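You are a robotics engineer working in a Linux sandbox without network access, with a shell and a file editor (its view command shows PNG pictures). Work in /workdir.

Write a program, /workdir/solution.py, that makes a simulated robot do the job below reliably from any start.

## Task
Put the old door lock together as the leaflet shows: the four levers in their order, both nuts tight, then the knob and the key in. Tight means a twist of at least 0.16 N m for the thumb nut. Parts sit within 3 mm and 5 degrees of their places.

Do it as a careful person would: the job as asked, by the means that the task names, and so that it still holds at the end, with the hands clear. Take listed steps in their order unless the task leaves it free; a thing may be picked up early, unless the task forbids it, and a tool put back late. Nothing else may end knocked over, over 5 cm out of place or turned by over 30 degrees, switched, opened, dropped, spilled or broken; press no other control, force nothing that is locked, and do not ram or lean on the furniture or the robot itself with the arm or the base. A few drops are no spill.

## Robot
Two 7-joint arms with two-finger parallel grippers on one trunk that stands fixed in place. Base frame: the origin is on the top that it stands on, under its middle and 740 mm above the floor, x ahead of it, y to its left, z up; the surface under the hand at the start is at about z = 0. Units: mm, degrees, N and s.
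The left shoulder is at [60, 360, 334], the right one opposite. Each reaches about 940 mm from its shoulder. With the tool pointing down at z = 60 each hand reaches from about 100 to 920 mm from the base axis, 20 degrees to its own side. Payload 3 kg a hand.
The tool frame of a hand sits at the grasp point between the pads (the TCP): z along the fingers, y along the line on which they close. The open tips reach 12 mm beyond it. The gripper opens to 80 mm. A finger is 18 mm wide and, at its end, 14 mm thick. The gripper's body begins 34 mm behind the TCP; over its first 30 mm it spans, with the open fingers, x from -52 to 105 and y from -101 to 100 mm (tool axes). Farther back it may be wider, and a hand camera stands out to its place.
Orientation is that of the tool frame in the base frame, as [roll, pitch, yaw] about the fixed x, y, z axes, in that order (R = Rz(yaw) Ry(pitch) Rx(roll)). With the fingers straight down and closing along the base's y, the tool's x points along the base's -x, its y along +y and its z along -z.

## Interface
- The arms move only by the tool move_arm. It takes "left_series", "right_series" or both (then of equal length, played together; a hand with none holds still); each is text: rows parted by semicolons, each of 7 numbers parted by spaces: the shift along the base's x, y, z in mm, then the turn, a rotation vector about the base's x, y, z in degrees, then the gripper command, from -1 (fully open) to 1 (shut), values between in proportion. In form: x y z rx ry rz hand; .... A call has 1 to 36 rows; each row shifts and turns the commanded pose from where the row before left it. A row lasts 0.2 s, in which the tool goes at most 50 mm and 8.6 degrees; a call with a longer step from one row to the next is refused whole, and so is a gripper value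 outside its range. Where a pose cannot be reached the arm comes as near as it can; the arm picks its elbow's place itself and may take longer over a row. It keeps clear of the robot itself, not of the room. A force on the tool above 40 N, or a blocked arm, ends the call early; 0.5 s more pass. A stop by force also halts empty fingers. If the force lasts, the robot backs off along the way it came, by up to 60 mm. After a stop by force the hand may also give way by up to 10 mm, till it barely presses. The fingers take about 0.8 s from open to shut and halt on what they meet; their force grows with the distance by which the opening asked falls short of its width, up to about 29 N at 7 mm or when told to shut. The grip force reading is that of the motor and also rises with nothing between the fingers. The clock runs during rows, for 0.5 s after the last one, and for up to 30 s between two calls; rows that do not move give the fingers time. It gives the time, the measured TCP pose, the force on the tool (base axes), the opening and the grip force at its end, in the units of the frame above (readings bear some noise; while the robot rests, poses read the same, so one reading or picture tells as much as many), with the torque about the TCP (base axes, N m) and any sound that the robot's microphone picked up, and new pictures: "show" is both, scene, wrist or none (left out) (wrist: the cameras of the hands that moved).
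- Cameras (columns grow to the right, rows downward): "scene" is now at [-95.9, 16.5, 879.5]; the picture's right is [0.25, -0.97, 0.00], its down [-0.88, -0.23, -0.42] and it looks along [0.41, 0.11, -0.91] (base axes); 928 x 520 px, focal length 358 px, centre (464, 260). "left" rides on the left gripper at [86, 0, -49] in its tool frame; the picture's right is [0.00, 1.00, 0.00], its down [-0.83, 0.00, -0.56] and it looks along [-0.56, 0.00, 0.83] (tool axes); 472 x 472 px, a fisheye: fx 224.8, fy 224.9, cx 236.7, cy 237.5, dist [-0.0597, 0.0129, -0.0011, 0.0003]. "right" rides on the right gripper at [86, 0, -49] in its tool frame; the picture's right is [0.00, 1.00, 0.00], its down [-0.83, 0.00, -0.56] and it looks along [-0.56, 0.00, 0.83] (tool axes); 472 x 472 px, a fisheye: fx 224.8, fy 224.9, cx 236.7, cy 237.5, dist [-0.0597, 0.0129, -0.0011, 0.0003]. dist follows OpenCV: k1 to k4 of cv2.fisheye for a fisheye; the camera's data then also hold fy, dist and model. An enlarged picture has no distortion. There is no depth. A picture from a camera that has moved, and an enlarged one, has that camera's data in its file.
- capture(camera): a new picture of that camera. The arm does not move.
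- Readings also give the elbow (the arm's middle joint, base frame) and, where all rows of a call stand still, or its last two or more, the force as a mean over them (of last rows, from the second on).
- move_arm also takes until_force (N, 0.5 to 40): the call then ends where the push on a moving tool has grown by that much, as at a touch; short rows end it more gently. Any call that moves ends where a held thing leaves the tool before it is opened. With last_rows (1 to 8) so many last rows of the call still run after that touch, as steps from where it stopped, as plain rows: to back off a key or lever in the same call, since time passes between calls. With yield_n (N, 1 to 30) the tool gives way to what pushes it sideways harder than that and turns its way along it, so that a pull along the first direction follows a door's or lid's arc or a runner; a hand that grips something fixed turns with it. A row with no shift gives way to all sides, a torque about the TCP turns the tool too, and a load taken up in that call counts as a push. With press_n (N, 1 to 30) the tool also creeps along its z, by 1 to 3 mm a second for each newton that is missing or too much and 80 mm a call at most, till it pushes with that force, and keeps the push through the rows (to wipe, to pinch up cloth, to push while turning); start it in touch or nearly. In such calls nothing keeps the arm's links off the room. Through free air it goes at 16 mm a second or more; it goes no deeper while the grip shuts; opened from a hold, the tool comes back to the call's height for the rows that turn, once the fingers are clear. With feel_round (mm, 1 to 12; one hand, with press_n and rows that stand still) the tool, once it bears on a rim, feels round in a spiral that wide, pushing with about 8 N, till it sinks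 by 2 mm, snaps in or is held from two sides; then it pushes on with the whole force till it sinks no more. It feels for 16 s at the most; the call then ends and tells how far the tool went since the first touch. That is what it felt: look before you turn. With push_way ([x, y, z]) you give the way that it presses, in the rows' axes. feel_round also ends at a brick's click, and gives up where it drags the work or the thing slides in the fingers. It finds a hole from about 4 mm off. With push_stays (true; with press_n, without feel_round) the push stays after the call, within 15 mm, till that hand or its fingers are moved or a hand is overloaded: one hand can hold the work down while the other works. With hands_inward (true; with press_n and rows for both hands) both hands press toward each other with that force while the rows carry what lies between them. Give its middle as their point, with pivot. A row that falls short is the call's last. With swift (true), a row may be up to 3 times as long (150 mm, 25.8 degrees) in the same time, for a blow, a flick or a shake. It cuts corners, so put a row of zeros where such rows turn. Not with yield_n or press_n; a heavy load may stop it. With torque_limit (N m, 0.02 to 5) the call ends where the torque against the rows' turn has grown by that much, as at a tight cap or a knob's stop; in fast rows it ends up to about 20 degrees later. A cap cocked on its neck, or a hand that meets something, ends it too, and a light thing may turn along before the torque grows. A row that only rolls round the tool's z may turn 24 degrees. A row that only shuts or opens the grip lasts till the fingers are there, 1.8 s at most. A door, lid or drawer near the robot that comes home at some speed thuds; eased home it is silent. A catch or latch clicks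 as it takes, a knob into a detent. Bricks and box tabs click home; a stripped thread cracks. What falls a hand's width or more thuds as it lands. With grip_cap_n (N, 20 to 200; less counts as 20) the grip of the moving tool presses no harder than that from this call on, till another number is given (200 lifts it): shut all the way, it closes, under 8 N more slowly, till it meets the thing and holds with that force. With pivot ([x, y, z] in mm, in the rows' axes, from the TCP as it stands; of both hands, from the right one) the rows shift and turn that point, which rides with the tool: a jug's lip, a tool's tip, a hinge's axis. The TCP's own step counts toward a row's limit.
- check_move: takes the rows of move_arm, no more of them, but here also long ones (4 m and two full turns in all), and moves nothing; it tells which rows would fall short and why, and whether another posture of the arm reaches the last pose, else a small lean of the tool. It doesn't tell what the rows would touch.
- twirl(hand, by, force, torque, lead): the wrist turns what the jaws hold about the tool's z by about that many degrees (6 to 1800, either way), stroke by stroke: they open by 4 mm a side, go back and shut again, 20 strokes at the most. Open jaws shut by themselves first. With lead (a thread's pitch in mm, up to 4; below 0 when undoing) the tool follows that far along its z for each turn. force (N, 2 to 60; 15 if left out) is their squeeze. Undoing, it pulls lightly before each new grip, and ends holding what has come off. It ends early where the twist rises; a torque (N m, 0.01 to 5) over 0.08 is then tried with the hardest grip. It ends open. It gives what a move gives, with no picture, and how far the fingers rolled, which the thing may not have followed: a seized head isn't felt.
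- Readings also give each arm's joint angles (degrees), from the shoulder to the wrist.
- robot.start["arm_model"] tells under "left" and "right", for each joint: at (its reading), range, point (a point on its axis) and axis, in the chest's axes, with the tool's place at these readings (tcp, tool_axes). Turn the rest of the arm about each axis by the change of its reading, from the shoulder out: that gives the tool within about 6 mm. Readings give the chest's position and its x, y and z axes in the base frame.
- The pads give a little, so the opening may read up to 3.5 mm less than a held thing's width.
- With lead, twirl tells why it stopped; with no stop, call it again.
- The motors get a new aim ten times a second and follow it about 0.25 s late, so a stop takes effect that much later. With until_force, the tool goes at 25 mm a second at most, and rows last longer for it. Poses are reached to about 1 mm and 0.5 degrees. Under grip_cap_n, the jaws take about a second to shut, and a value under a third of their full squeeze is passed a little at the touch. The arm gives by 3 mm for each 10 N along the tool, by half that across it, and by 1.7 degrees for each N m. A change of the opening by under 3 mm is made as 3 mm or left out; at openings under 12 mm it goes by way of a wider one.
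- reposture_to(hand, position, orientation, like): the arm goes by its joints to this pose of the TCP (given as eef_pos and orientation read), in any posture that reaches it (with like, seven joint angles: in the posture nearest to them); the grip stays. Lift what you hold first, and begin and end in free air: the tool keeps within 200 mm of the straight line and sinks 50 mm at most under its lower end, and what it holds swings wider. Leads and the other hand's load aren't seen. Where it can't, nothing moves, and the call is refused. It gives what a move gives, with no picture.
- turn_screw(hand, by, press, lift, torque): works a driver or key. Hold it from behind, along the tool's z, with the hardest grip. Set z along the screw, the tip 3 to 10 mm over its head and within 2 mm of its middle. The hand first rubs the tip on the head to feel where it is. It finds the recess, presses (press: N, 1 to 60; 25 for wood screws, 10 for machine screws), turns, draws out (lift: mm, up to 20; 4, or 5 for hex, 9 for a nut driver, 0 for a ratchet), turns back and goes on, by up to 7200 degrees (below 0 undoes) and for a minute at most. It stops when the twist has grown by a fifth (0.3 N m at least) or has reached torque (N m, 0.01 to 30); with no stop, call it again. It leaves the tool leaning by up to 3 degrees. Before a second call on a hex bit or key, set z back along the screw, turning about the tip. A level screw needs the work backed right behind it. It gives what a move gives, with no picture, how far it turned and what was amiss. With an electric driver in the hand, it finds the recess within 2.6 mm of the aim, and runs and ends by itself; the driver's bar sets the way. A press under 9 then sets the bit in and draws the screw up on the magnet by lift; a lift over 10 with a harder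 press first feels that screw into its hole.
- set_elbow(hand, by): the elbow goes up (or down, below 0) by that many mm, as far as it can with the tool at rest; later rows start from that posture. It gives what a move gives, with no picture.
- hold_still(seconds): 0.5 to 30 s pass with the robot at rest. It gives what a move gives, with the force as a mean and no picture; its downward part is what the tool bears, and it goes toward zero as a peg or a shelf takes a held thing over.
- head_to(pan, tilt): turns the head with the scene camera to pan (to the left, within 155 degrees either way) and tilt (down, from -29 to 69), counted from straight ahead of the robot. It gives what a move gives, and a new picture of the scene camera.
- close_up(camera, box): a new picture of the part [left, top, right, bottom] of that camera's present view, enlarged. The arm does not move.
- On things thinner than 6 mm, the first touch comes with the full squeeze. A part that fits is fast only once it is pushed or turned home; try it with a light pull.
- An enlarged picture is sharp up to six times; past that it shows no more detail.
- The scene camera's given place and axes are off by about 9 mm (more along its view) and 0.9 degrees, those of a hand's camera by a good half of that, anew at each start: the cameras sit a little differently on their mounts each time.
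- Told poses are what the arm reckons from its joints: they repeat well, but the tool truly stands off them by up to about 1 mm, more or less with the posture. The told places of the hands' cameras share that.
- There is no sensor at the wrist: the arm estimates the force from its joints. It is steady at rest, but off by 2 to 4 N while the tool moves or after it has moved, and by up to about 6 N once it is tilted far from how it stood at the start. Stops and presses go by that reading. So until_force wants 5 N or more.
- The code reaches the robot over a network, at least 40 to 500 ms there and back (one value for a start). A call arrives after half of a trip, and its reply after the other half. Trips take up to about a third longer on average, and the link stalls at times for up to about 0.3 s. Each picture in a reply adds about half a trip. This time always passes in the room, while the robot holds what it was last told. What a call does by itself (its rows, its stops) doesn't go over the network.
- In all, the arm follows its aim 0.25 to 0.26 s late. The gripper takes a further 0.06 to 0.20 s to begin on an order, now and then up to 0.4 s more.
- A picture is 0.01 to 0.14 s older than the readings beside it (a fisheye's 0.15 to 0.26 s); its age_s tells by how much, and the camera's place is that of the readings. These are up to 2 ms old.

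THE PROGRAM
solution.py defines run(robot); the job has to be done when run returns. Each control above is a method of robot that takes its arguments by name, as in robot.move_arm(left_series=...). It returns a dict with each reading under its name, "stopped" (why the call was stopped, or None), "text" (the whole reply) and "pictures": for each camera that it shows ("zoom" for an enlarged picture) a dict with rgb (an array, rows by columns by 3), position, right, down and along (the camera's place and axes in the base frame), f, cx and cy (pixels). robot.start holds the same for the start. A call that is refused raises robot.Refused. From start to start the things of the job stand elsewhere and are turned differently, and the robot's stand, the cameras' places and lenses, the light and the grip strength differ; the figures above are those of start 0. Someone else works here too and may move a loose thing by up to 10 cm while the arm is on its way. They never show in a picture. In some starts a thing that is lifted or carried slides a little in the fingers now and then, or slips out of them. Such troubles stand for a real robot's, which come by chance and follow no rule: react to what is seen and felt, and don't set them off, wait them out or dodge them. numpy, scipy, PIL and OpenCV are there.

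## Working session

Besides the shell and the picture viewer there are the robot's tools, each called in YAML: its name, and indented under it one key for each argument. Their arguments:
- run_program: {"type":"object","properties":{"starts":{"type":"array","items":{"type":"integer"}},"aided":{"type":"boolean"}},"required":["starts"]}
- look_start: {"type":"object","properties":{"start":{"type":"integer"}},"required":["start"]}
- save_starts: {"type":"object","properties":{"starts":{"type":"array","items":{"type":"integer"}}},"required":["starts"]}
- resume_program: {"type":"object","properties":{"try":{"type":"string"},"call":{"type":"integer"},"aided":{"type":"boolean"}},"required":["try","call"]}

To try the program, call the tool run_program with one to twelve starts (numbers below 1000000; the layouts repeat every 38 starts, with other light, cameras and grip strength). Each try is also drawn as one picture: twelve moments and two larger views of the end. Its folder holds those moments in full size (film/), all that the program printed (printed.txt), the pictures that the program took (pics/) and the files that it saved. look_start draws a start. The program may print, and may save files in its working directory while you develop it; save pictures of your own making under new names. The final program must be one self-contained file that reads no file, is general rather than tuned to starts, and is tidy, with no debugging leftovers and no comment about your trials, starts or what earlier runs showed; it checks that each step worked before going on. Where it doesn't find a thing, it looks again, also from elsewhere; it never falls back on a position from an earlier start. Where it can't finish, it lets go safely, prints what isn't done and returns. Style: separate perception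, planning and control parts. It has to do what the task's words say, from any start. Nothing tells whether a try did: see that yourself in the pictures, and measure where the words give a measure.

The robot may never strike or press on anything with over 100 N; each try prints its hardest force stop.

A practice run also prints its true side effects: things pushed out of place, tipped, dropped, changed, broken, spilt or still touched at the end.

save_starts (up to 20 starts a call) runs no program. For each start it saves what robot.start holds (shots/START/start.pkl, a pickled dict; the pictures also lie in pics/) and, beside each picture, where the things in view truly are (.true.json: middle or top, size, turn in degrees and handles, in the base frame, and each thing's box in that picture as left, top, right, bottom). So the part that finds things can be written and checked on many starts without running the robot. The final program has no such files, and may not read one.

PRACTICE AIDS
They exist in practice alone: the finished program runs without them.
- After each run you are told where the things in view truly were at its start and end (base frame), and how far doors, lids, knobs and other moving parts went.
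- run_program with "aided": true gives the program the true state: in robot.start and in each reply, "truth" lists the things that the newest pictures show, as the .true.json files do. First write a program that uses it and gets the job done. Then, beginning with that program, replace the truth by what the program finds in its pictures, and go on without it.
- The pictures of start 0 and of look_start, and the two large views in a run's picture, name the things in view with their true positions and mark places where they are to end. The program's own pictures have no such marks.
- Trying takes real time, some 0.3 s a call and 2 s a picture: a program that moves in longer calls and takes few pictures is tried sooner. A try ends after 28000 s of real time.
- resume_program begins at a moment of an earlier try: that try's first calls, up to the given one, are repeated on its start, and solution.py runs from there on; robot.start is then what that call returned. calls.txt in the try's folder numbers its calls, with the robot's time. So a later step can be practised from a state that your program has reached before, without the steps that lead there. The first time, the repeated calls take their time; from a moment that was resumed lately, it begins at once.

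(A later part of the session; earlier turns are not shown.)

```bash
cd /workdir; cat src/g_job.py
```

```text
class Lookout:
    """Brings the hands and their cameras about and keeps the scene up to date."""
    STATIONS = ((300, 570, 450), (320, 170, 450)), ((480, 650, 430), (470, 370, 480), (180, 90, 420))

    def __init__(self, body, scene, planner):
        self.body, self.scene, self.planner = body, scene, planner

    def travel(self, hand, tool, posture):
        """Brings a hand to a pose in free air, in about that posture."""
        if other_hand(hand) not in self.body.loads:
            self.park(other_hand(hand))
        self._follow_route(hand, tool, self.body.arms[hand].solve(tool[None], posture)[0][0])

    def park(self, hand):
        tool, posture = self.planner.parks[hand]
        if norm(self.body.tool(hand)[:3, 3] - tool[:3, 3]) > 10:
            self._follow_route(hand, tool, posture)

    def _follow_route(self, hand, tool, posture):
        for stop in self.planner.route(hand, posture)[:-1]:
            self.body.swing(hand, self.body.arms[hand].chain(stop)[0][0], stop)
        self.body.swing(hand, tool, posture)

    def survey(self, stations):
        """Views of the table from stations (x, how far aside, z), with each hand on its own side."""
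        views = []
        for hand, station in itertools.product(HANDS, stations):
            self.travel(hand, *self.planner.station(hand, *station))
            x, y = station[0], self.body.tool(hand)[1, 3]
            views.append(self.body.look(hand, raised(rectangle(x - 380, x + 400, y - 500, y + 500), 0), 0))
            for x0, y0 in itertools.product((x - 350, x + 10), (y - 400, y - 20)):
                views.append(self.body.look(hand, raised(rectangle(x0, x0 + 400, y0, y0 + 420), 0), 0))
        return views

    def views_of(self, point, reach, distance, slants, **options):
        """Views of all within reach of a point, each from another side."""
        views = []
        for slant in slants:
            hand, tool, posture = self.planner.viewpoint(point, distance, views, slant=slant, **options)
            self.travel(hand, tool, posture)
            views.append(self.body.look(hand, point, reach))
        return views

    def explore(self):
        """Finds the table, the leaflet and the case, corrects the cameras, and looks for all the rest."""
        scene, views = self.scene, []
        for hand in HANDS:
            self.body.rise(hand, max(420 - self.body.tool(hand)[2, 3], 0))
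        for stations in self.STATIONS:
            if scene['leaflet'].pose is None or scene['case'].pose is None:
                views += self.survey(stations)
                scene.table = table_extent(views, [scene['robot']])
                if self.discover(scene['leaflet'], views, scene.table):
                    self.discover(scene['case'], views, scene.table)
        if scene['case'].pose is None:
            raise Trouble('the leaflet or the lock case is not found')
        scene.calibrate([view for hand in HANDS for view in self.views_of(
            scene['case'].middle, 105, 250, (10, 35, 35, 35, 25), hands=[hand], turned=True)])
        mark('calibrated')  #dev
        for thing in [scene['leaflet']] + scene.missing():
            self.discover(thing, views, scene.table)

    def discover(self, thing, views, area):
        """Searches the views for a thing and looks closely at the likely places; tells whether it is found."""
        tried = []
        for found in self.scene.candidates(thing, views, area):
            for score, pose in sorted(found, key=lambda item: -item[0])[:3]:
                middle = carry(pose, thing.shape.middle)
                log('candidate', thing.name, score, pose)  #dev
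                if score > LIKELY and all(norm(middle - place) > 25 for place in tried):
                    tried.append(middle)
                    self.scene.put(thing, pose)
                    if thing.name in ('leaflet', 'case') or self.inspect(thing):
                        return True
        thing.pose = None
        return False

    def inspect(self, thing):
        """Looks closely at a thing from two sides; tells whether it is there."""
        reach = thing.shape.radius + 18
        try:
            views = self.views_of(thing.middle, reach, max(220, 2 * reach), (20, 30))
        except NoWay:
            return False
        thing.inspected = self.scene.refine(thing, views) > SEEN
        return thing.inspected

    def locate(self, thing):
        """Makes sure where a thing is: near its last place, or anywhere; tells whether it is found."""
        if thing.pose is not None:
            if thing.inspected or self.inspect(thing):
                return True
            place, thing.pose = thing.middle * [1, 1, 0], None
            with contextlib.suppress(NoWay):
                if self.discover(thing, self.views_of(place, 170, 330, (10, 25)), area_round(place, 190)):
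                    return True
        return any(self.discover(thing, self.survey(stations), self.scene.table) for stations in self.STATIONS)

    def confirm(self, hand, thing):
        """Checks from where a hand is that a thing has not moved by much, and notes just where it is."""
        view = self.body.look(hand, thing.corners, 10)
        score, pose = self.scene.track(thing, [view], shift(*thing.middle), (3, 3, 1.2, 2, 2, 4), (4, 4, 0, 0, 0, 5))
        thing.inspected = score > SEEN - 0.1 and np.max(norm(carry(pose, thing.shape.corners) - thing.corners)) < 5
        if thing.inspected:
            thing.pose = pose
        return thing.inspected

    def regard(self, hand, views=None):
        """Measures how a held thing sits in the fingers."""
        thing = self.body.loads[hand][0]
        views = views or [self.body.look(hand, thing.corners, 8)]
        for spans, blur in (((2, 0, 2, 0, 5, 3), 0.6), ((10, 0, 10, 0, 30, 10), 2.0), ((16, 0, 16, 0, 80, 0), 4.0)):
            score, pose = self.scene.track(thing, views, self.body.tool(hand), (2, 1, 2, 2, 6, 4), spans, blur)
            if score > SEEN - 0.1:
                thing.pose = pose
                self.body.bear(hand, thing)
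                return
        raise Trouble(f'the {thing.name} is not seen in the fingers')

    def sight_lock(self, views):
        """Measures where the lock is as this hand sees it, in the posture that it has now."""
        part = self.scene['cover' if self.scene['cover'] in self.scene.lock else 'case']
        for spans, blur in (((2, 2, 0, 0, 0, 0), 0.6), ((12, 12, 0, 0, 0, 4), 2.5)):
            score, pose = self.scene.track(part, views, shift(*part.middle), (2, 2, 1.2, 0.3, 0.3, 0.6), spans, blur)
            if score > SEEN - 0.1:
                self.scene.put(part, pose)
                return
        raise Trouble(f'the lock {part.name} is not seen where it should be')

    def place_is_free(self, hand, thing, pose):
        """Whether bare wood shows where a held thing is to be laid."""
        spots = carry(pose, thinned(thing.shape.cloud, 60))[:, None] * [1, 1, 0] + lattice((-15, 15), (-15, 15), [0])
        spots = spots.reshape(-1, 3)
        view = self.body.look(hand, spots, 10)
        spots = spots[view.shows(spots, [thing])]
        odd = spots[view.look_up(view.colours['wood'], view.project(spots)[0]) < 0.2]
        log('place', len(odd), len(spots))  #dev
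        if len(odd) > 0.08 * len(spots):
            self.scene.cluttered = np.concatenate([self.scene.cluttered, odd])
        return len(odd) <= 0.08 * len(spots)


class Handler:
    """Takes things, hands them over, lays them down and lets go of them."""

    def __init__(self, lookout):
        self.lookout, self.body, self.scene, self.planner = lookout, lookout.body, lookout.scene, lookout.planner

    def take(self, thing, hold, spare):
        """Grips a thing by a hold, having looked at it twice on the way in."""
        hand, opening = hold.hand, np.clip(hold.width + 2 * spare, 12, FULL_OPENING)
        self.lookout.travel(hand, thing.pose @ hold.grip @ shift(z=-STANDOFF), hold.posture)
        self.body.set_opening(hand, opening)
        for gap in (22, 0):
            if not self.lookout.confirm(hand, thing):
                raise Trouble(f'the {thing.name} is no longer where it was')
            goal = thing.pose @ hold.grip @ shift(z=-gap)
            if not gap:
                self.body.settle(hand, goal @ shift(z=-20), np.zeros(3), 0.5)
            touched = self.body.feel_to(hand, goal, 4.5 if gap else 2.5)
            log('approach', gap, touched, step_between(goal, self.body.tool(hand)))  #dev
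            if norm(self.body.tool(hand)[:3, 3] - goal[:3, 3]) > 2.5:
                thing.inspected = False
                raise Trouble(f'the fingers met something on their way to the {thing.name}')
        if touched:
            self.body.rise(hand, 0.8)
        self.body.set_opening(hand, 0)
        thing.inspected = False
        log('gap', self.body.opening(hand), hold.width)  #dev
        if not max(hold.width - 4.5, 0.8) < self.body.opening(hand) < hold.width + 2:
            self.body.set_opening(hand, opening)
            raise Trouble(f'the fingers did not close on the {thing.name} as they should')
        for neighbour in self.scene.neighbours(thing, 4):
            neighbour.inspected = False
        thing.pose = self.body.tool(hand) @ inverse(hold.grip)
        self.body.bear(hand, thing)

    def lift(self, hand):
        thing = self.body.loads[hand][0]
        self.body.rise(hand, np.clip(self.scene.ceiling - thing.corners[:, 2].min(), 30, STANDOFF))
        self.lookout.regard(hand)

    def hold(self, hand):
        """The hold that a hand has now."""
        return Hold(hand, self.body.loads[hand][1], self.body.opening(hand) + 1, 0.0)

    def release(self, hand, spare):
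        thing = self.body.loads.pop(hand)[0]
        self.body.set_opening(hand, np.clip(self.body.opening(hand) + 1 + 2 * spare, 12, FULL_OPENING))
        return thing

    def hand_over(self, give, take):
        thing = self.body.loads[give.hand][0]
        self.lookout.travel(give.hand, give.pose @ give.grip, give.posture)
        self.lookout.regard(give.hand)
        self.take(thing, take, TABLE_SPARE)
        self.release(give.hand, 2 * TABLE_SPARE)
        self.body.glide(give.hand, self.body.tool(give.hand) @ shift(z=-STANDOFF), 15)
        self.lookout.park(give.hand)
        self.lookout.regard(take.hand)

    def lay_down(self, hold):
        """Lays a held thing on the table; tells whether it did, or found the place taken."""
        hand, thing = hold.hand, self.body.loads[hold.hand][0]
        self.lookout.travel(hand, shift(z=STANDOFF) @ hold.pose @ hold.grip, hold.posture)
        if not self.lookout.place_is_free(hand, thing, hold.pose):
            return False
        with contextlib.suppress(Trouble):
            self.lookout.regard(hand)
        if hand in self.body.loads:
            self.body.feel_to(hand, shift(z=8) @ hold.pose @ self.body.loads[hand][1])
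            self.set_down(hand, 11)
        return True

    def set_down(self, hand, depth):
        """Lowers a held thing till it touches something, lets go and draws back."""
        touched = self.body.feel_to(hand, shift(z=-depth) @ self.body.tool(hand), 1.5, 5)
        log('set down', touched, self.body.loads[hand][0].pose)  #dev
        self.release(hand, TABLE_SPARE).inspected = False
        self.body.rise(hand, STANDOFF)

    def recover(self):
        """Frees the hands after something went wrong: what they hold is laid down, and they draw back."""
        for hand in HANDS:
            with contextlib.suppress(Trouble):
                if hand not in self.body.loads and self.body.commands[hand] == 1:
                    self.body.set_opening(hand, max(self.body.gaps.get(hand, 0) + 4, 12))
                if self.body.tool(hand)[2, 3] < 110:
                    self.body.rise(hand, min(120 - self.body.tool(hand)[2, 3], STANDOFF))
                elif len(self.body.loads) == 1 and hand not in self.body.loads:
                    self.body.glide(hand, self.body.tool(hand) @ shift(z=-30))
        for hand, (thing, _) in list(self.body.loads.items()):
            with contextlib.suppress(Trouble):
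                for _ in range(3):
                    if self.lay_down(self.planner.plan(thing, [self.hold(hand)], least=-2).hold):
                        break
            while hand in self.body.loads:
                with contextlib.suppress(Slip):
                    if self.body.feel_to(hand, shift(z=-100) @ self.body.tool(hand)) or thing.corners[:, 2].min() < 5:
                        self.set_down(hand, 1)


# ---------------------------------------------------------------------------------------------
# The job
# ---------------------------------------------------------------------------------------------

# A step of the leaflet. seat: the part's pose on its base; entry: how high over the seat it first meets the lock;
# drop: how high over the seat it is let go; focus: its points that have to meet the lock, the main one first.
Step = namedtuple('Step', 'name base seat entry drop focus')

STEPS = (
    Step('dead bolt', 'case', shift(-38, PIVOT[1], FLOOR), 18, 0, [(38, 0, 0), (-40, 0, 0)]),
    *(Step(f'{material} lever', 'case', shift(-19, PIVOT[1], FLOOR + BOLT_PLATE + k * LEVER_PLATE),
           14.4 - k * LEVER_PLATE, 2 if k == 0 else 0.5, [(19, 0, 0), (-20, 0, 0)])
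      for k, (material, _) in enumerate(LEVERS)),
    Step('follower', 'case', shift(*KNOB_WAY, FLOOR), 3.4, 0, [(0, 0, 0), (0, 15, 10), (0, -15, 10)]),
    Step('latch', 'case', shift(-16.5, LATCH_WAY, FLOOR), 18, 0, [(-20, 0, 0), (-60, 0, 0), (60, 0, 0)]),
    Step('cover', 'case', shift(z=RIM), STUD_TOP - RIM, 0, [(0, 0, 0), *raised(np.array(STUDS), 0)]),
    *(Step(f'{which} nut', 'case', shift(*stud, COVER_TOP), STUD_TOP - COVER_TOP, 0, [(0, 0, 0), (0, 0, 15)])
      for which, stud in zip(('first', 'second'), STUDS)),
    Step('knob', 'follower', shift(z=5.5), 14.8, 0, [(0, 0, 0), (0, 0, 20)]),
    Step('key', 'cover', shift(*KEY_WAY, FLOOR - RIM), 21, 0, [(0, 0, 0), (-12, 0, 19)]),
)


class Job:
    def __init__(self, robot):
        self.body = Body(robot)
        self.scene = Scene([arm.shoulder for arm in self.body.arms.values()])
        self.planner = Planner(self.body, self.scene)
        self.lookout = Lookout(self.body, self.scene, self.planner)
        self.handler = Handler(self.lookout)
        self.to_do = list(STEPS)
        watch(self)  #dev

    def run(self):
        try:
            self.lookout.explore()
            while self.to_do:
                mark(self.to_do[0].name)  #dev
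                self.do(self.to_do[0])
                self.to_do.pop(0)
        except Trouble as trouble:
            print(f'Stopped, because {trouble}. Not done: {", ".join(step.name for step in self.to_do)}.')
        self.handler.recover()
        for hand in HANDS:
            with contextlib.suppress(Trouble):
                self.lookout.park(hand)

    def do(self, step):
        """Brings a part to its seat, trying again where something goes wrong."""
        thing, reason = self.scene[step.name], 'it could not be gripped as needed'
        for _ in range(10):
            try:
                self.find(thing)
                if self.sits(step) or (self.move(thing, step) and self.check(step)):
                    self.scene.lock.append(thing)
                    return
            except Lost:
                raise
            except Trouble as trouble:
                log('TROUBLE', trouble)  #dev
                reason = trouble
                self.handler.recover()
        raise Trouble(f'the {thing.name} does not come to its place ({reason})')

    def find(self, thing):
        """Locates a thing; if it does not show, things that lie on others are laid aside first."""
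        while not self.lookout.locate(thing):
            on_top = [other for other in self.scene.others(*self.scene.lock)
                      if other.name in ('dead bolt', 'latch', 'cover') and other.corners[:, 2].max() > 26]
            if not on_top:
                raise Lost(f'the {thing.name} is not found')
            self.find(on_top[0])
            self.move(on_top[0])

    def seats(self, step):
        """The poses in which a part counts as in its place."""
        return self.scene[step.base].pose @ step.seat @ self.scene[step.name].kind.twins

    def seat(self, step):
        """The one of these poses that is turned most nearly as the part is."""
        seats = self.seats(step)
        return seats[turn_between(seats, self.scene[step.name].pose).argmin()]

    def sits(self, step):
        thing, seat = self.scene[step.name], self.seat(step)
        miss = step_between(seat @ shift(*thing.shape.middle), thing.pose @ shift(*thing.shape.middle))
        log('sits?', step.name, miss)  #dev
        if 'nut' in step.name:
            return False
        return norm(miss[:2]) < 2.2 and abs(miss[2]) < 1.6 and norm(miss[3:]) < 4

    def move(self, thing, step=None):
        """Takes a thing and brings it to its seat, or else a step nearer to it; with no step it is laid aside.
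        Tells whether it was let go at its seat."""
        seats, slant = (self.seats(step), 4 if 'nut' in step.name else 50) if step else (None, 50)
        takes, spare = self.planner.takes(thing)
        in_the_way = self.scene.burdens(thing) or ([] if takes else self.scene.neighbours(thing, 60))
        if in_the_way and (step or self.scene.burdens(thing)):
            log('in the way', in_the_way[0].name)  #dev
            self.find(in_the_way[0])
            self.move(in_the_way[0])
            return False
        if not takes:
            raise Trouble(f'there is no way to grip the {thing.name}')
        plan = self.planner.plan(thing, takes, seats, slant)
        hold = plan.hold.before
        log('plan', thing.name, plan.where, hold.hand, hold.grip, hold.cost, plan.hold.cost, hold.posture, plan.hold.posture)  #dev
        self.handler.take(thing, hold, spare)
        self.handler.lift(hand := hold.hand)
        for _ in range(4):
            plan = self.planner.plan(thing, [self.handler.hold(hand)], seats, slant + 3, least=-1)
            log('then', plan.where, plan.hold.grip, plan.hold.pose)  #dev
            if plan.where == 'seat':
                self.insert(step, plan.hold)
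                return True
            if plan.where == 'hand':
                self.handler.hand_over(plan.hold, plan.then)
                hand = plan.then.hand
            elif self.handler.lay_down(plan.hold):
                return False
        raise Trouble(f'there is no place for the {thing.name}')

    def sight(self, step, hand):
        """Views of a part and its seat, by which the lock is measured anew."""
        thing, focus = self.scene[step.name], np.array(step.focus, float)
        meeting = np.concatenate([carry(thing.pose, focus), carry(shift(z=step.entry) @ self.seat(step), focus[:1])])
        views = [self.body.look(hand, np.concatenate([thing.corners, self.scene['case'].corners]), 4),
                 self.body.look(hand, meeting, 16)]
        self.lookout.sight_lock(views)
        return views

    def aim(self, step, hand):
        """The tool pose that brings a held part to its seat, by what the hand's camera sees now."""
        views = self.sight(step, hand)
        self.lookout.regard(hand, views)
        if step.base == 'follower':
            follower = self.scene['follower']
            follower.pose = fit(self.scene.socket, follower.pose, views[1:], [self.scene[step.name]],
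                                (0.6, 0.6, 0.2, 0.1, 0.1, 3), 0.8)
        thing, grip = self.body.loads[hand]
        seat = self.seat(step)
        if 'nut' in step.name:
            seat = seat @ yaw(heading(inverse(seat) @ thing.pose))
        return seat @ grip

    def insert(self, step, hold):
        """Lowers a held part into its seat and lets go."""
        hand, thing, body = hold.hand, self.scene[step.name], self.body
        self.lookout.travel(hand, shift(z=STANDOFF) @ hold.pose @ hold.grip, hold.posture)
        body.feel_to(hand, shift(z=step.entry + 9) @ self.aim(step, hand))
        for attempt in range(7):
            goal = self.aim(step, hand)
            point = carry(inverse(body.loads[hand][1]), np.array(step.focus[0], float))
            log('aim', step_between(body.tool(hand), goal), 'grip', body.loads[hand][1])  #dev
            body.settle(hand, shift(z=step.entry + 2.5) @ goal, point, 0.3)
            log('settled', step_between(body.tool(hand), goal))  #dev
            mark('hover ' + step.name)  #dev
            if self.screw_on(step, hand, goal) if 'nut' in step.name else self.press_home(step, hand, goal):
                break
            body.glide(hand, shift(z=step.entry + 7) @ goal, 4)
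        else:
            raise Trouble(f'the {thing.name} does not go in')
        if hand in body.loads:
            self.handler.release(hand, SEAT_SPARE)
        thing.pose = self.seat(step)
        body.rise(hand, 45)
        self.last_hand = hand

    def press_home(self, step, hand, goal):
        """Feels the held part down to its seat; tells whether it got there."""
        for force in (6, 11):
            touched = self.body.feel_to(hand, shift(z=step.drop - 0.8) @ goal, 1.5, force)
            above = self.body.tool(hand)[2, 3] - goal[2, 3]
            log('press', force, touched, step_between(goal, self.body.tool(hand)), self.body.state[hand + '_contact_force'])  #dev
            if above < step.drop + 1.3:
                return True
            if above > step.entry - 1.2:
                break
        return False

    def screw_on(self, step, hand, goal):
        raise Lost('nuts are not written yet')

    def check(self, step):
        """Whether a part that was just let go sits in its place."""
        thing = self.scene[step.name]
        self.scene.lock.append(thing)
        try:
            views = self.sight(step, self.last_hand) if thing is not self.scene['cover'] else None
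        finally:
            self.scene.lock.remove(thing)
        if views:
            score, pose = self.scene.track(thing, views, shift(*thing.middle), (1.5, 1.5, 1.5, 3, 3, 3), (2, 2, 3, 0, 0, 3))
            if score > SEEN:
                thing.pose = pose
                if self.sits(step):
                    return True
        return self.lookout.inspect(thing) and self.sits(step)


def run(robot):
    Job(robot).run()
```

```bash
cd /workdir; cat src/a_head.py src/b_geo.py src/c_parts.py
```

```text
"""Puts the old door lock together as its leaflet shows.

Parts of this file: shapes (what the things look like), perception (where they are),
planning (how an arm can take and bring them), control (moving the robot) and the job.
Lengths are mm and angles degrees; a pose is a 4 x 4 matrix in the base frame.
"""
import contextlib
import functools
import heapq
import itertools
from collections import namedtuple

import cv2
import numpy as np
from scipy.optimize import least_squares
from scipy.spatial import ConvexHull, cKDTree
from scipy.spatial.transform import Rotation

X, Y, Z = np.eye(3)
HANDS = ('left', 'right')


class Trouble(Exception):
    """Something did not work out; the text says what."""


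class NoWay(Trouble):
    """An arm cannot be brought where it is needed."""


class Lost(Trouble):
    """A thing is not found anywhere."""


def shift(x=0.0, y=0.0, z=0.0):
    pose = np.eye(4)
    pose[:3, 3] = x, y, z
    return pose


def spin(vector):
    """The pose that turns by a rotation vector, given in degrees."""
    pose = np.eye(4)
    pose[:3, :3] = Rotation.from_rotvec(np.radians(vector)).as_matrix()
    return pose


def roll(angle):
    return spin([angle, 0, 0])


def pitch(angle):
    return spin([0, angle, 0])


def yaw(angle):
    return spin([0, 0, angle])


def inverse(pose):
    return np.linalg.inv(pose)


def carry(pose, points):
    """Points moved by one pose, or by each of a stack of poses."""
    moved = np.atleast_2d(points) @ np.swapaxes(pose[..., :3, :3], -1, -2) + pose[..., None, :3, 3]
    return moved[..., 0, :] if np.ndim(points) == 1 else moved


def nudged(pose, step):
    """The pose shifted by step[:3] and turned about its own origin by step[3:], in base axes."""
    result = spin(step[3:]) @ pose
    result[:3, 3] = pose[:3, 3] + step[:3]
    return result


def step_between(start, end):
    """The step that nudged() needs to bring start to end."""
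    turn = Rotation.from_matrix(end[:3, :3] @ start[:3, :3].T).as_rotvec()
    return np.concatenate([end[:3, 3] - start[:3, 3], np.degrees(turn)])


def turn_between(start, end):
    """The angle between two poses, or between stacks of them."""
    trace = np.sum(start[..., :3, :3] * end[..., :3, :3], axis=(-1, -2))
    return np.degrees(np.arccos(np.clip((trace - 1) / 2, -1, 1)))


def heading(pose):
    return np.degrees(np.arctan2(pose[1, 0], pose[0, 0]))


def lean(pose):
    """How far the pose's z stands from upright."""
    return np.degrees(np.arccos(np.clip(pose[..., 2, 2], -1, 1)))


def norm(vectors):
    return np.linalg.norm(vectors, axis=-1)


def unit(vectors):
    return vectors / np.maximum(norm(vectors), 1e-9)[..., None]


def thinned(items, count):
    """At most so many of the items, spread evenly."""
    return items[np.linspace(0, len(items) - 1, count).astype(int)] if len(items) > count else items


# ---------------------------------------------------------------------------------------------
# Shapes
# ---------------------------------------------------------------------------------------------

class Solid:
    """A convex piece of one material."""

    def __init__(self, points, material):
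        points = np.asarray(points, float)
        hull = ConvexHull(points)
        self.material = material
        self.corners = points[hull.vertices]
        self.planes = np.unique(np.round(hull.equations, 5) + 0.0, axis=0)
        self.triangles = points[hull.simplices]
        self.normals = hull.equations[:, :3]
        self.edges = [(*points[np.delete(hull.simplices[i], k)], self.normals[i], self.normals[j])
                      for i, others in enumerate(hull.neighbors) for k, j in enumerate(others)
                      if j > i and self.normals[i] @ self.normals[j] < 0.9999]

    def distance(self, points):
        """How far points lie outside; below zero they lie inside."""
        return (points @ self.planes[:, :3].T + self.planes[:, 3]).max(-1)

    def hides(self, points, eye):
        outside = points @ self.planes[:, :3].T + self.planes[:, 3] + 0.2
        rate = (eye - points) @ self.planes[:, :3].T
        crossing = -outside / np.where(np.abs(rate) < 1e-9, 1e-9, rate)
        entry = np.where(rate <= -1e-9, crossing, 0).max(1)
        leave = np.where(rate > -1e-9, crossing, 1).min(1)
        return np.maximum(entry, 0) < np.minimum(leave, 1)


def circle(x, y, radius, sides=24):
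    angles = np.arange(sides) * 2 * np.pi / sides
    return np.column_stack([x + radius * np.cos(angles), y + radius * np.sin(angles)])


def rectangle(x0, x1, y0, y1):
    return np.array([(x0, y0), (x1, y0), (x1, y1), (x0, y1)], float)


def rounded(x0, x1, y0, y1, radius):
    centres = rectangle(x0 + radius, x1 - radius, y0 + radius, y1 - radius)
    return np.concatenate([circle(x, y, radius, 16) for x, y in centres])


def raised(outline, z):
    return np.column_stack([outline, np.full(len(outline), float(z))])


def prism(outline, z0, z1, material):
    return Solid(np.concatenate([raised(outline, z0), raised(outline, z1)]), material)


def block(x0, x1, y0, y1, z0, z1, material):
    return prism(rectangle(x0, x1, y0, y1), z0, z1, material)


def lathed(x, y, profile, material, sides=24):
    """A round piece about an upright axis; the profile lists (radius, z)."""
    return Solid(np.concatenate([raised(circle(x, y, r, sides), z) for r, z in profile]), material)


class Shape:
    """A thing made of solids, with holes (anticlockwise outline, z of the rim, +1 up or -1 down).

    It holds points along its edges and points on its faces, to compare with pictures."""

    def __init__(self, solids, holes=(), spacing=2.0):
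        self.solids = solids
        self.corners = np.concatenate([solid.corners for solid in solids])
        self.middle = (self.corners.min(0) + self.corners.max(0)) / 2
        self.radius = norm(self.corners - self.middle).max()
        self._sample_edges(holes, spacing)
        self._sample_faces(holes, 1.3 * spacing)
        self.cloud = np.concatenate([self.points, self.skin])

    def _sample_edges(self, holes, spacing):
        edges = [(*edge, solid.material) for solid in self.solids for edge in solid.edges]
        for outline, z, facing in holes:
            rim = raised(np.asarray(outline, float), z)
            material = min(self.solids, key=lambda solid: solid.distance(rim).mean()).material
            for a, b in zip(rim, np.roll(rim, -1, 0)):
                wall = np.cross([0, 0, 1], b - a) / norm(b - a)
                edges.append((a, b, np.array([0, 0, facing]), wall, material))
        rim_start = sum(len(solid.edges) for solid in self.solids)
        rows = []
        for k, (a, b, first, second, material) in enumerate(edges):
            count = int(np.ceil(norm(b - a) / spacing))
            rows += [(a + (b - a) * (i + 0.5) / count, (b - a) / norm(b - a), first, second,
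                      norm(b - a) / count / spacing, k >= rim_start, material) for i in range(count)]
        columns = [np.array(column) for column in zip(*rows)]
        keep = self.distance(columns[0] + 0.2 * (columns[2] + columns[3]) * ~columns[5][:, None]) > -0.05
        (self.points, self.tangents, self.first, self.second, self.shares, self.rims,
         self.materials) = (column[keep] for column in columns)
        self.sharp = np.sum(self.first * self.second, 1) < 0.8

    def _sample_faces(self, holes, spacing):
        random = np.random.default_rng(0)
        points, normals, materials = [], [], []
        for solid in self.solids:
            a, b, c = solid.triangles.transpose(1, 0, 2)
            filled = np.cumsum(norm(np.cross(b - a, c - a)) / 2 / spacing ** 2)
            which = np.searchsorted(filled, np.arange(0.5, filled[-1]))
            weights = random.dirichlet([1, 1, 1], len(which))
            points.append(np.einsum('ij,ijk->ik', weights, solid.triangles[which]))
            normals.append(solid.normals[which])
            materials += [solid.material] * len(which)
        points, normals = np.concatenate(points), np.concatenate(normals)
        keep = self.distance(points + 0.3 * normals) > 0.1
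        for outline, z, _ in holes:
            contour = np.asarray(outline, np.float32)
            for k in np.flatnonzero(np.abs(points[:, 2] - z) < 0.1):
                keep[k] &= cv2.pointPolygonTest(contour, tuple(points[k, :2]), False) < 0
        self.skin, self.skin_normals = points[keep], normals[keep]
        self.skin_materials = np.array(materials)[keep]

    def distance(self, points):
        return np.min([solid.distance(points) for solid in self.solids], 0)

    def hides(self, points, eye):
        return np.any([solid.hides(points, eye) for solid in self.solids], 0)

    def edges_seen(self, eye):
        """Which edge points show from an eye (in the shape's frame), and whether they are outline."""
        sight = eye - self.points
        first, second = np.sum(self.first * sight, 1) > 0, np.sum(self.second * sight, 1) > 0
        outline = first != second
        seen = np.flatnonzero(np.where(self.rims, first, outline | (self.sharp & first & second)))
        seen = seen[~self.hides(self.points[seen], eye)]
        return seen, outline[seen] | self.rims[seen]

    def skin_seen(self, eye):
        sight = eye - self.skin
        seen = np.flatnonzero(np.sum(self.skin_normals * sight, 1) > 0.25 * norm(sight))
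        return seen[~self.hides(self.skin[seen], eye)]


FINGER_TIP = 12.0
FULL_OPENING = 80.0


@functools.lru_cache(maxsize=None)
def gripper_shape(opening):
    """The gripper in its tool frame."""
    solids = [block(-26, 26, -101, 101, -100, -34, 'white'), block(-52, -26, -18, 18, -80, -38, 'black')]
    for side in (1, -1):
        inner, outer, root = side * (opening / 2 + np.array([0.3, 15, 27]))
        solids.append(block(-9.3, 9.3, inner, outer, -6.5, FINGER_TIP, 'black'))
        solids.append(Solid(np.concatenate([raised(rectangle(-9.3, 9.3, inner, outer), -6.5),
                                            raised(rectangle(-11, 11, inner, root), -24),
                                            raised(rectangle(-11, 11, inner, root), -34)]), 'white'))
    return Shape(solids, spacing=12)


CAMERA_HOUSING = Shape([block(26, 107, -20, 20, -95, -34, 'black')], spacing=12)


def gripper_clearance(tools, openings, points):
    """How near the gripper comes to the points, at each tool pose and on its straight way there."""
    x, y, z = np.moveaxis(carry(inverse(tools), points).astype(np.float32), -1, 0)
    beside = np.abs(y) - np.asarray(openings, np.float32)[..., None] / 2
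    flare = np.clip(-6.5 - z, 0, 18)
    fingers = np.maximum.reduce([np.abs(x) - 9.3 - 0.1 * flare, -beside, beside - 14.7 - 0.65 * flare,
                                 z - FINGER_TIP, (np.abs(x) + z - 19.5) / 1.41])
    body = np.maximum(np.abs(x) - 31, np.abs(y) - 101)
    camera = np.maximum(np.abs(x - 27.5) - 79.5, np.abs(y) - 22)
    bulk = np.maximum(np.minimum(body, camera), z + 34)
    return np.minimum(fingers, bulk - 3).min(-1, initial=50)


def gripper_height(tools, openings):
    """How high the gripper's lowest point is, at each tool pose."""
    x, y, z = np.moveaxis(tools[..., 2, :3], -1, 0)
    fingers = (np.minimum(z * FINGER_TIP - 7.5 * np.abs(x), z * (FINGER_TIP - 2) - 9.3 * np.abs(x))
               - np.abs(y) * (openings / 2 + 14.7))
    body = -34 * z - 31 * np.abs(x) - 101 * np.abs(y)
    camera = -34 * z + np.minimum(107 * x, -52 * x) - 22 * np.abs(y)
    return tools[..., 2, 3] + np.minimum(fingers, np.minimum(body, camera) - 5)


def pinches(point, across, width, insets, cost=0.0):
    """Tool poses all round a point, closing along `across`, with the point an inset from the tips."""
    along = -Z if abs(across[2]) < 0.5 else Y
    result = []
    for side, tilt, (rank, inset) in itertools.product((1, -1), range(0, 360, 15), enumerate(insets)):
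        frame = shift(*point)
        frame[:3, :3] = np.column_stack([np.cross(side * across, along), side * across, along])
        slant = (tilt + 45) % 90 - 45
        toward_corner = 6 * np.clip(slant / 25, -1, 1) * (inset < 3)
        tool = frame @ pitch(tilt) @ shift(toward_corner, 0, inset - FINGER_TIP)
        result.append((tool, width, cost + 0.5 * rank + abs(toward_corner) / 12))
    return result


def round_pinches(z, width, insets, step, cost=0.0):
    return [pinch for angle in range(0, 180, step)
            for pinch in pinches((0, 0, z), yaw(angle)[:3, 0], width, insets, cost)]


def resting(shape, down):
    """The pose in which a shape lies on the plane z = 0, on the side that faces most nearly `down`."""
    normals = ConvexHull(shape.corners).equations[:, :3]
    normal = normals[np.argmax(normals @ down)]
    axis = np.cross(normal, -Z)
    return grounded(shape, spin((unit(axis) if norm(axis) > 1e-6 else X)
                                * np.degrees(np.arccos(np.clip(-normal[2], -1, 1)))))


def grounded(shape, pose):
    return shift(z=-carry(pose, shape.corners)[:, 2].min()) @ pose


class Kind:
    """A kind of thing: its shape, the poses that leave it the same (twins), the ways in which it can
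    lie (rests, the usual one first), its usual height and the ways to grip it (tool poses in its frame)."""

    def __init__(self, shape, twins=(), sides=(), leans=(), height=0.0, grips=()):
        self.shape, self.height, self.loose = shape, height, bool(grips)
        self.twins = np.array([np.eye(4), *twins])
        self.period = 360 // int(np.sum(lean(self.twins) < 1))
        self.rests = [grounded(shape, np.eye(4))] + [resting(shape, down) for down in sides]
        self.leans = [grounded(shape, pitch(angle)) for angle in leans]
        self.slack = (5, 5, 5, 12, 12, 10) if self.loose else (10, 10, 1, 0.3, 0.3, 5)
        self.grips = [(tool, width, cost) for tool, width, cost in grips
                      if gripper_clearance(tool, width + 3, thinned(shape.cloud, 1500)) > 0.5]


class Thing:
    """A thing on the table or in a hand; its pose is None while it is not known."""

    def __init__(self, name, kind):
        self.name, self.kind, self.shape = name, kind, kind.shape
        self.pose, self.inspected = None, False

    @property
    def middle(self):
        return carry(self.pose, self.shape.middle)

    @property
    def corners(self):
        return carry(self.pose, self.shape.corners)


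# The lock, in the frame of its case: z = 0 is the case's underside and the bolts shoot toward -x.
FLOOR, RIM, COVER_TOP, STUD_TOP = 4.0, 22.0, 25.0, 37.0
PIVOT, KEY_WAY, KNOB_WAY, STUDS = (0, -22), (-28, 5), (40, 0), ((-58, 5.5), (56, -34))
LATCH_WAY = 28.1
BOLT_PLATE, LEVER_PLATE = 3.0, 2.5
JIG_HEIGHT = 12.0


def pin(x, y, radius, z0, z1, material='steel'):
    return lathed(x, y, [(radius, z0), (radius, z1 - 1.1), (radius - 1.1, z1)], material, 16)


def case_kind():
    walls = [(-75, 75, -52.5, -49), (-75, 75, 49, 52.5), (71.5, 75, -49, 49),
             (-75, -71.5, -49, -36), (-75, -71.5, -8, 19), (-75, -71.5, 37, 49)]
    solids = [block(-75, 75, -52.5, 52.5, 0, FLOOR, 'iron')] + [block(*wall, 0, RIM, 'iron') for wall in walls]
    solids += [prism(circle(*KNOB_WAY, 12.2), FLOOR, 7.4, 'iron'), prism(circle(*KEY_WAY, 6.6), FLOOR, 9.3, 'brass'),
               pin(*PIVOT, 3, FLOOR, 21.4), pin(16, 20.9, 2.5, FLOOR, 15.1), pin(16, 35.3, 2.5, FLOOR, 15.1)]
    for x, y in STUDS:
        solids += [prism(circle(x, y, 4, 16), FLOOR, RIM, 'iron'), pin(x, y, 2.55, RIM, STUD_TOP)]
    holes = [(circle(*KNOB_WAY, 10), 7.4, 1), (circle(*KEY_WAY, 4.7), 9.3, 1)]
    return Kind(Shape(solids, holes), height=JIG_HEIGHT)


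def jig_kind():
    solids = [block(-99.4, 99.4, -76.8, 76.8, -JIG_HEIGHT, 0, 'wood')]
    for side in (1, -1):
        solids.append(block(-50, 50, side * 53.8, side * 66.4, 0, 9, 'wood'))
        solids += [block(end * 76, end * 89, side * 40.3, side * 66.3, 0, 9, 'wood') for end in (1, -1)]
    return Kind(Shape(solids, spacing=3))


def dead_bolt_kind():
    shape = Shape([block(-50, -14, -13, 13, 0, 11.3, 'brass'), block(-14, 50, -13, 13, 0, 2.9, 'brass'),
                   pin(2, 0, 2.5, 2.9, 16.3)], [(rectangle(33, 42.9, -3.5, 3.5), 2.9, 1),
                                                (rectangle(33, 42.9, -3.5, 3.5), 0, -1)], 1.5)
    grips = (pinches((2, 0, 10.5), Y, 5, (6,)) + pinches((-23, 0, 5.7), Y, 26, (4, 1.5), 0.2)
             + pinches((-47.5, 0, 8.6), Y, 26, (2.2,), 3) + pinches((-40, 0, 5.7), Y, 26, (4, 1.5), 1)
             + pinches((-26, 0, 5.65), Z, 11.3, (9,), 0.5))
    return Kind(shape, sides=(Y, -Y, Z), grips=grips, leans=(-20, -10, 10, 20))


def lever_kind(material, gate):
    half = [(-23.3, 3.3), (gate - 1.9, 3.3), (gate - 1.9, 5.7), (gate + 1.9, 5.7), (gate + 1.9, 3.3), (-10.6, 3.3)]
    window = [(x, -y) for x, y in half] + half[::-1]
    holes = [(outline, z, facing) for outline in (window, circle(19, 0, 3.45, 16))
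             for z, facing in ((LEVER_PLATE, 1), (0, -1))]
    shape = Shape([prism(rounded(-29, 29, -10, 10, 5.4), 0, LEVER_PLATE, material)], holes, 1.5)
    grips = [grip for x in (0, 3, 6.5, -5, 13, -13)
             for grip in pinches((x, 0, LEVER_PLATE / 2), Y, 20, (2.9, 0.6), abs(x - 3) / 10)]
    return Kind(shape, [shift(z=LEVER_PLATE) @ roll(180)], grips=grips, leans=(-15, 15), height=15)


def follower_kind():
    square = rectangle(-4.13, 4.13, -4.13, 4.13)
    shape = Shape([lathed(0, 0, [(9.05, 0), (9.05, 18.8), (7.55, 20.3)], 'brass', 32),
                   block(-3.1, 3.1, -21.9, 21.9, 4.9, 9.7, 'brass')], [(square, 20.3, 1), (square, 0, -1)], 1.2)
    grips = (pinches((0, 0, 12), X, 18.1, (6.5,)) + round_pinches(15, 18.1, (3.5,), 30, 0.7)
             + pinches((0, 0, 10.15), Z, 20.3, (6.5,), 1))
    return Kind(shape, [yaw(180)], (X, Z), grips=grips)


def latch_kind():
    head = [(-71.5, -8), (-38.6, -8), (-38.6, 7.7), (-59.4, 7.7)]
    shape = Shape([prism(np.array(head), 0, 11.7, 'brass'), block(-38.6, 71.5, -3.75, 3.75, 0, 7.6, 'steel'),
                   block(64.3, 71.5, -15.7, -3.75, 0, 11.8, 'steel')], spacing=1.5)
    grips = [grip for x in (-26, -12, 6, 18, 50) for across in (Y, Z)
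             for grip in pinches((x, 0, 3.8), across, 7.5, (2.5, 1), abs(x + 8) / 30)]
    grips += pinches((-49, 0, 5.85), Y, 15.7, (4, 1.5), 1.5) + pinches((-50, 0, 5.85), Z, 11.7, (5,), 1.5)
    return Kind(shape, sides=(Y, -Y, Z), grips=grips, leans=(-9, 9))


def cover_kind():
    x, y = KEY_WAY
    keyhole = [*circle(x, y, 3.94, 12)[np.r_[8:12, 0:5]], (x - 3.3, y + 2.15), (x - 13.5, y + 2.15),
               (x - 13.5, y - 2.15), (x - 3.3, y - 2.15)]
    holes = [(circle(*KNOB_WAY, 9.6), 6.5, 1), (keyhole, 3, 1)] + [(circle(*at, 3.1, 12), 3, 1) for at in STUDS]
    shape = Shape([block(-75, 75, -52.5, 52.5, 0, 3, 'iron'), block(-6.8, 6.8, -28, 28, 3, 18, 'iron'),
                   lathed(*KNOB_WAY, [(18.6, 3), (18.6, 5.5), (17.6, 6.5)], 'brass', 32)], holes)
    return Kind(shape, grips=pinches((0, 0, 13), X, 13.6, (5, 2.5)))


def nut_kind():
    holes = [(circle(0, 0, 2.85, 16), 15, 1), (circle(0, 0, 2.85, 16), 0, -1)]
    shape = Shape([prism(circle(0, 0, 12.35, 32), 0, 15, 'brass')], holes, 1.2)
    twins = [yaw(angle) @ flip for angle in range(0, 360, 30) for flip in (np.eye(4), shift(z=15) @ roll(180))]
    return Kind(shape, twins[1:], (X,), grips=round_pinches(7.5, 24.7, (3,), 30))


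def knob_kind():
    angles = np.radians(np.arange(-75, 76, 15))
    head = np.column_stack([24.5 * np.cos(angles) ** 0.78,
                            52.05 + 12.7 * np.sign(angles) * np.abs(np.sin(angles)) ** 0.78])
    shape = Shape([block(-3.7, 3.7, -3.7, 3.7, 0, 19, 'mirror'),
                   lathed(0, 0, [(11.85, 19), (11.85, 22.2), (8.9, 27.7)], 'brass'),
                   prism(circle(0, 0, 8.9), 27.7, 45, 'brass'), lathed(0, 0, head, 'white', 32)], spacing=1.5)
    return Kind(shape, [yaw(90), yaw(180), yaw(270)], (unit(np.array([1, 0, -0.37])), Z),
                grips=round_pinches(52, 49, (8,), 15))


def key_kind():
    angles = np.radians(np.arange(0, 361, 22.5))[:, None]
    outward, sideways = 10.5 + np.array([2.5, 0, -2.5, 0]), np.array([0, 2.5, 0, -2.5])
    ring = np.stack([outward * np.cos(angles), sideways + 0 * angles, 62.5 + outward * np.sin(angles)], -1)
    solids = [pin(0, 0, 3.2, 0, 51, 'mirror'), block(-12, -3, -1.25, 1.25, 5, 19, 'mirror')]
    solids += [Solid(ring[k:k + 2].reshape(-1, 3), 'mirror') for k in range(len(ring) - 1)]
    grips = (pinches((0, 0, 62.5), Y, 5, (4,)) + pinches((0, 0, 62.5), X, 26, (6, 1.5), 3)
             + pinches((0, 0, 33), X, 6.4, (2.2,), 2))
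    return Kind(Shape(solids, spacing=1.2), sides=(Y, -Y), grips=grips)


def socket_shape():
    """The follower's top, as it shows through the cover."""
    square = rectangle(-4.13, 4.13, -4.13, 4.13)
    return Shape([prism(circle(0, 0, 7.55), 20.2, 20.3, 'brass')], [(square, 20.3, 1)], 0.6)


def board_kind():
    rails = [block(-135, 135, y - 3, y + 3, 8, 15, 'wood') for y in (20, -20)]
    return Kind(Shape([block(-150, 150, -60, 60, 0, 8, 'wood')] + rails, spacing=3), [yaw(180)])


KEY_IN_BLOCK = shift(48, 0, 5)


def key_block_kind():
    return Kind(Shape([block(-80, 80, -30, 30, 0, 25, 'wood'), prism(circle(-40, 0, 5.3, 16), 24, 25.25, 'hole')]))


LEAFLET_FACE = shift(y=-96) @ roll(np.degrees(np.arctan2(265, 96 + 38)))


def leaflet_kind():
    """The tent that the leaflet forms, with a margin."""
    outline = (-104, 0), (102, 0), (32, 270), (44, 270)
    return Kind(Shape([Solid([(x, y, z) for x in (-218, 218) for y, z in outline], 'paper')], spacing=8))


def trunk_kind(shoulders):
    """The robot's own fixed parts: the feet of its arms and the mast of its head."""
    solids = [prism(circle(0, 0, 58), 0, 25, 'iron'),
              Solid(np.concatenate([raised(circle(0, 0, 34, 8), 0), raised(circle(-40, 0, 34, 8), 800)]), 'iron')]
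    for x, y, z in shoulders:
        solids += [prism(np.concatenate([circle(x, y, 78), circle(x - 70, y, 85)]), 0, 140, 'white'),
                   prism(circle(x, y, 68), 140, z, 'white'),
                   lathed(x, y, [(70, z - 100), (120, z - 40), (120, z + 40), (70, z + 90)], 'white')]
    return Kind(Shape(solids, spacing=10))
```

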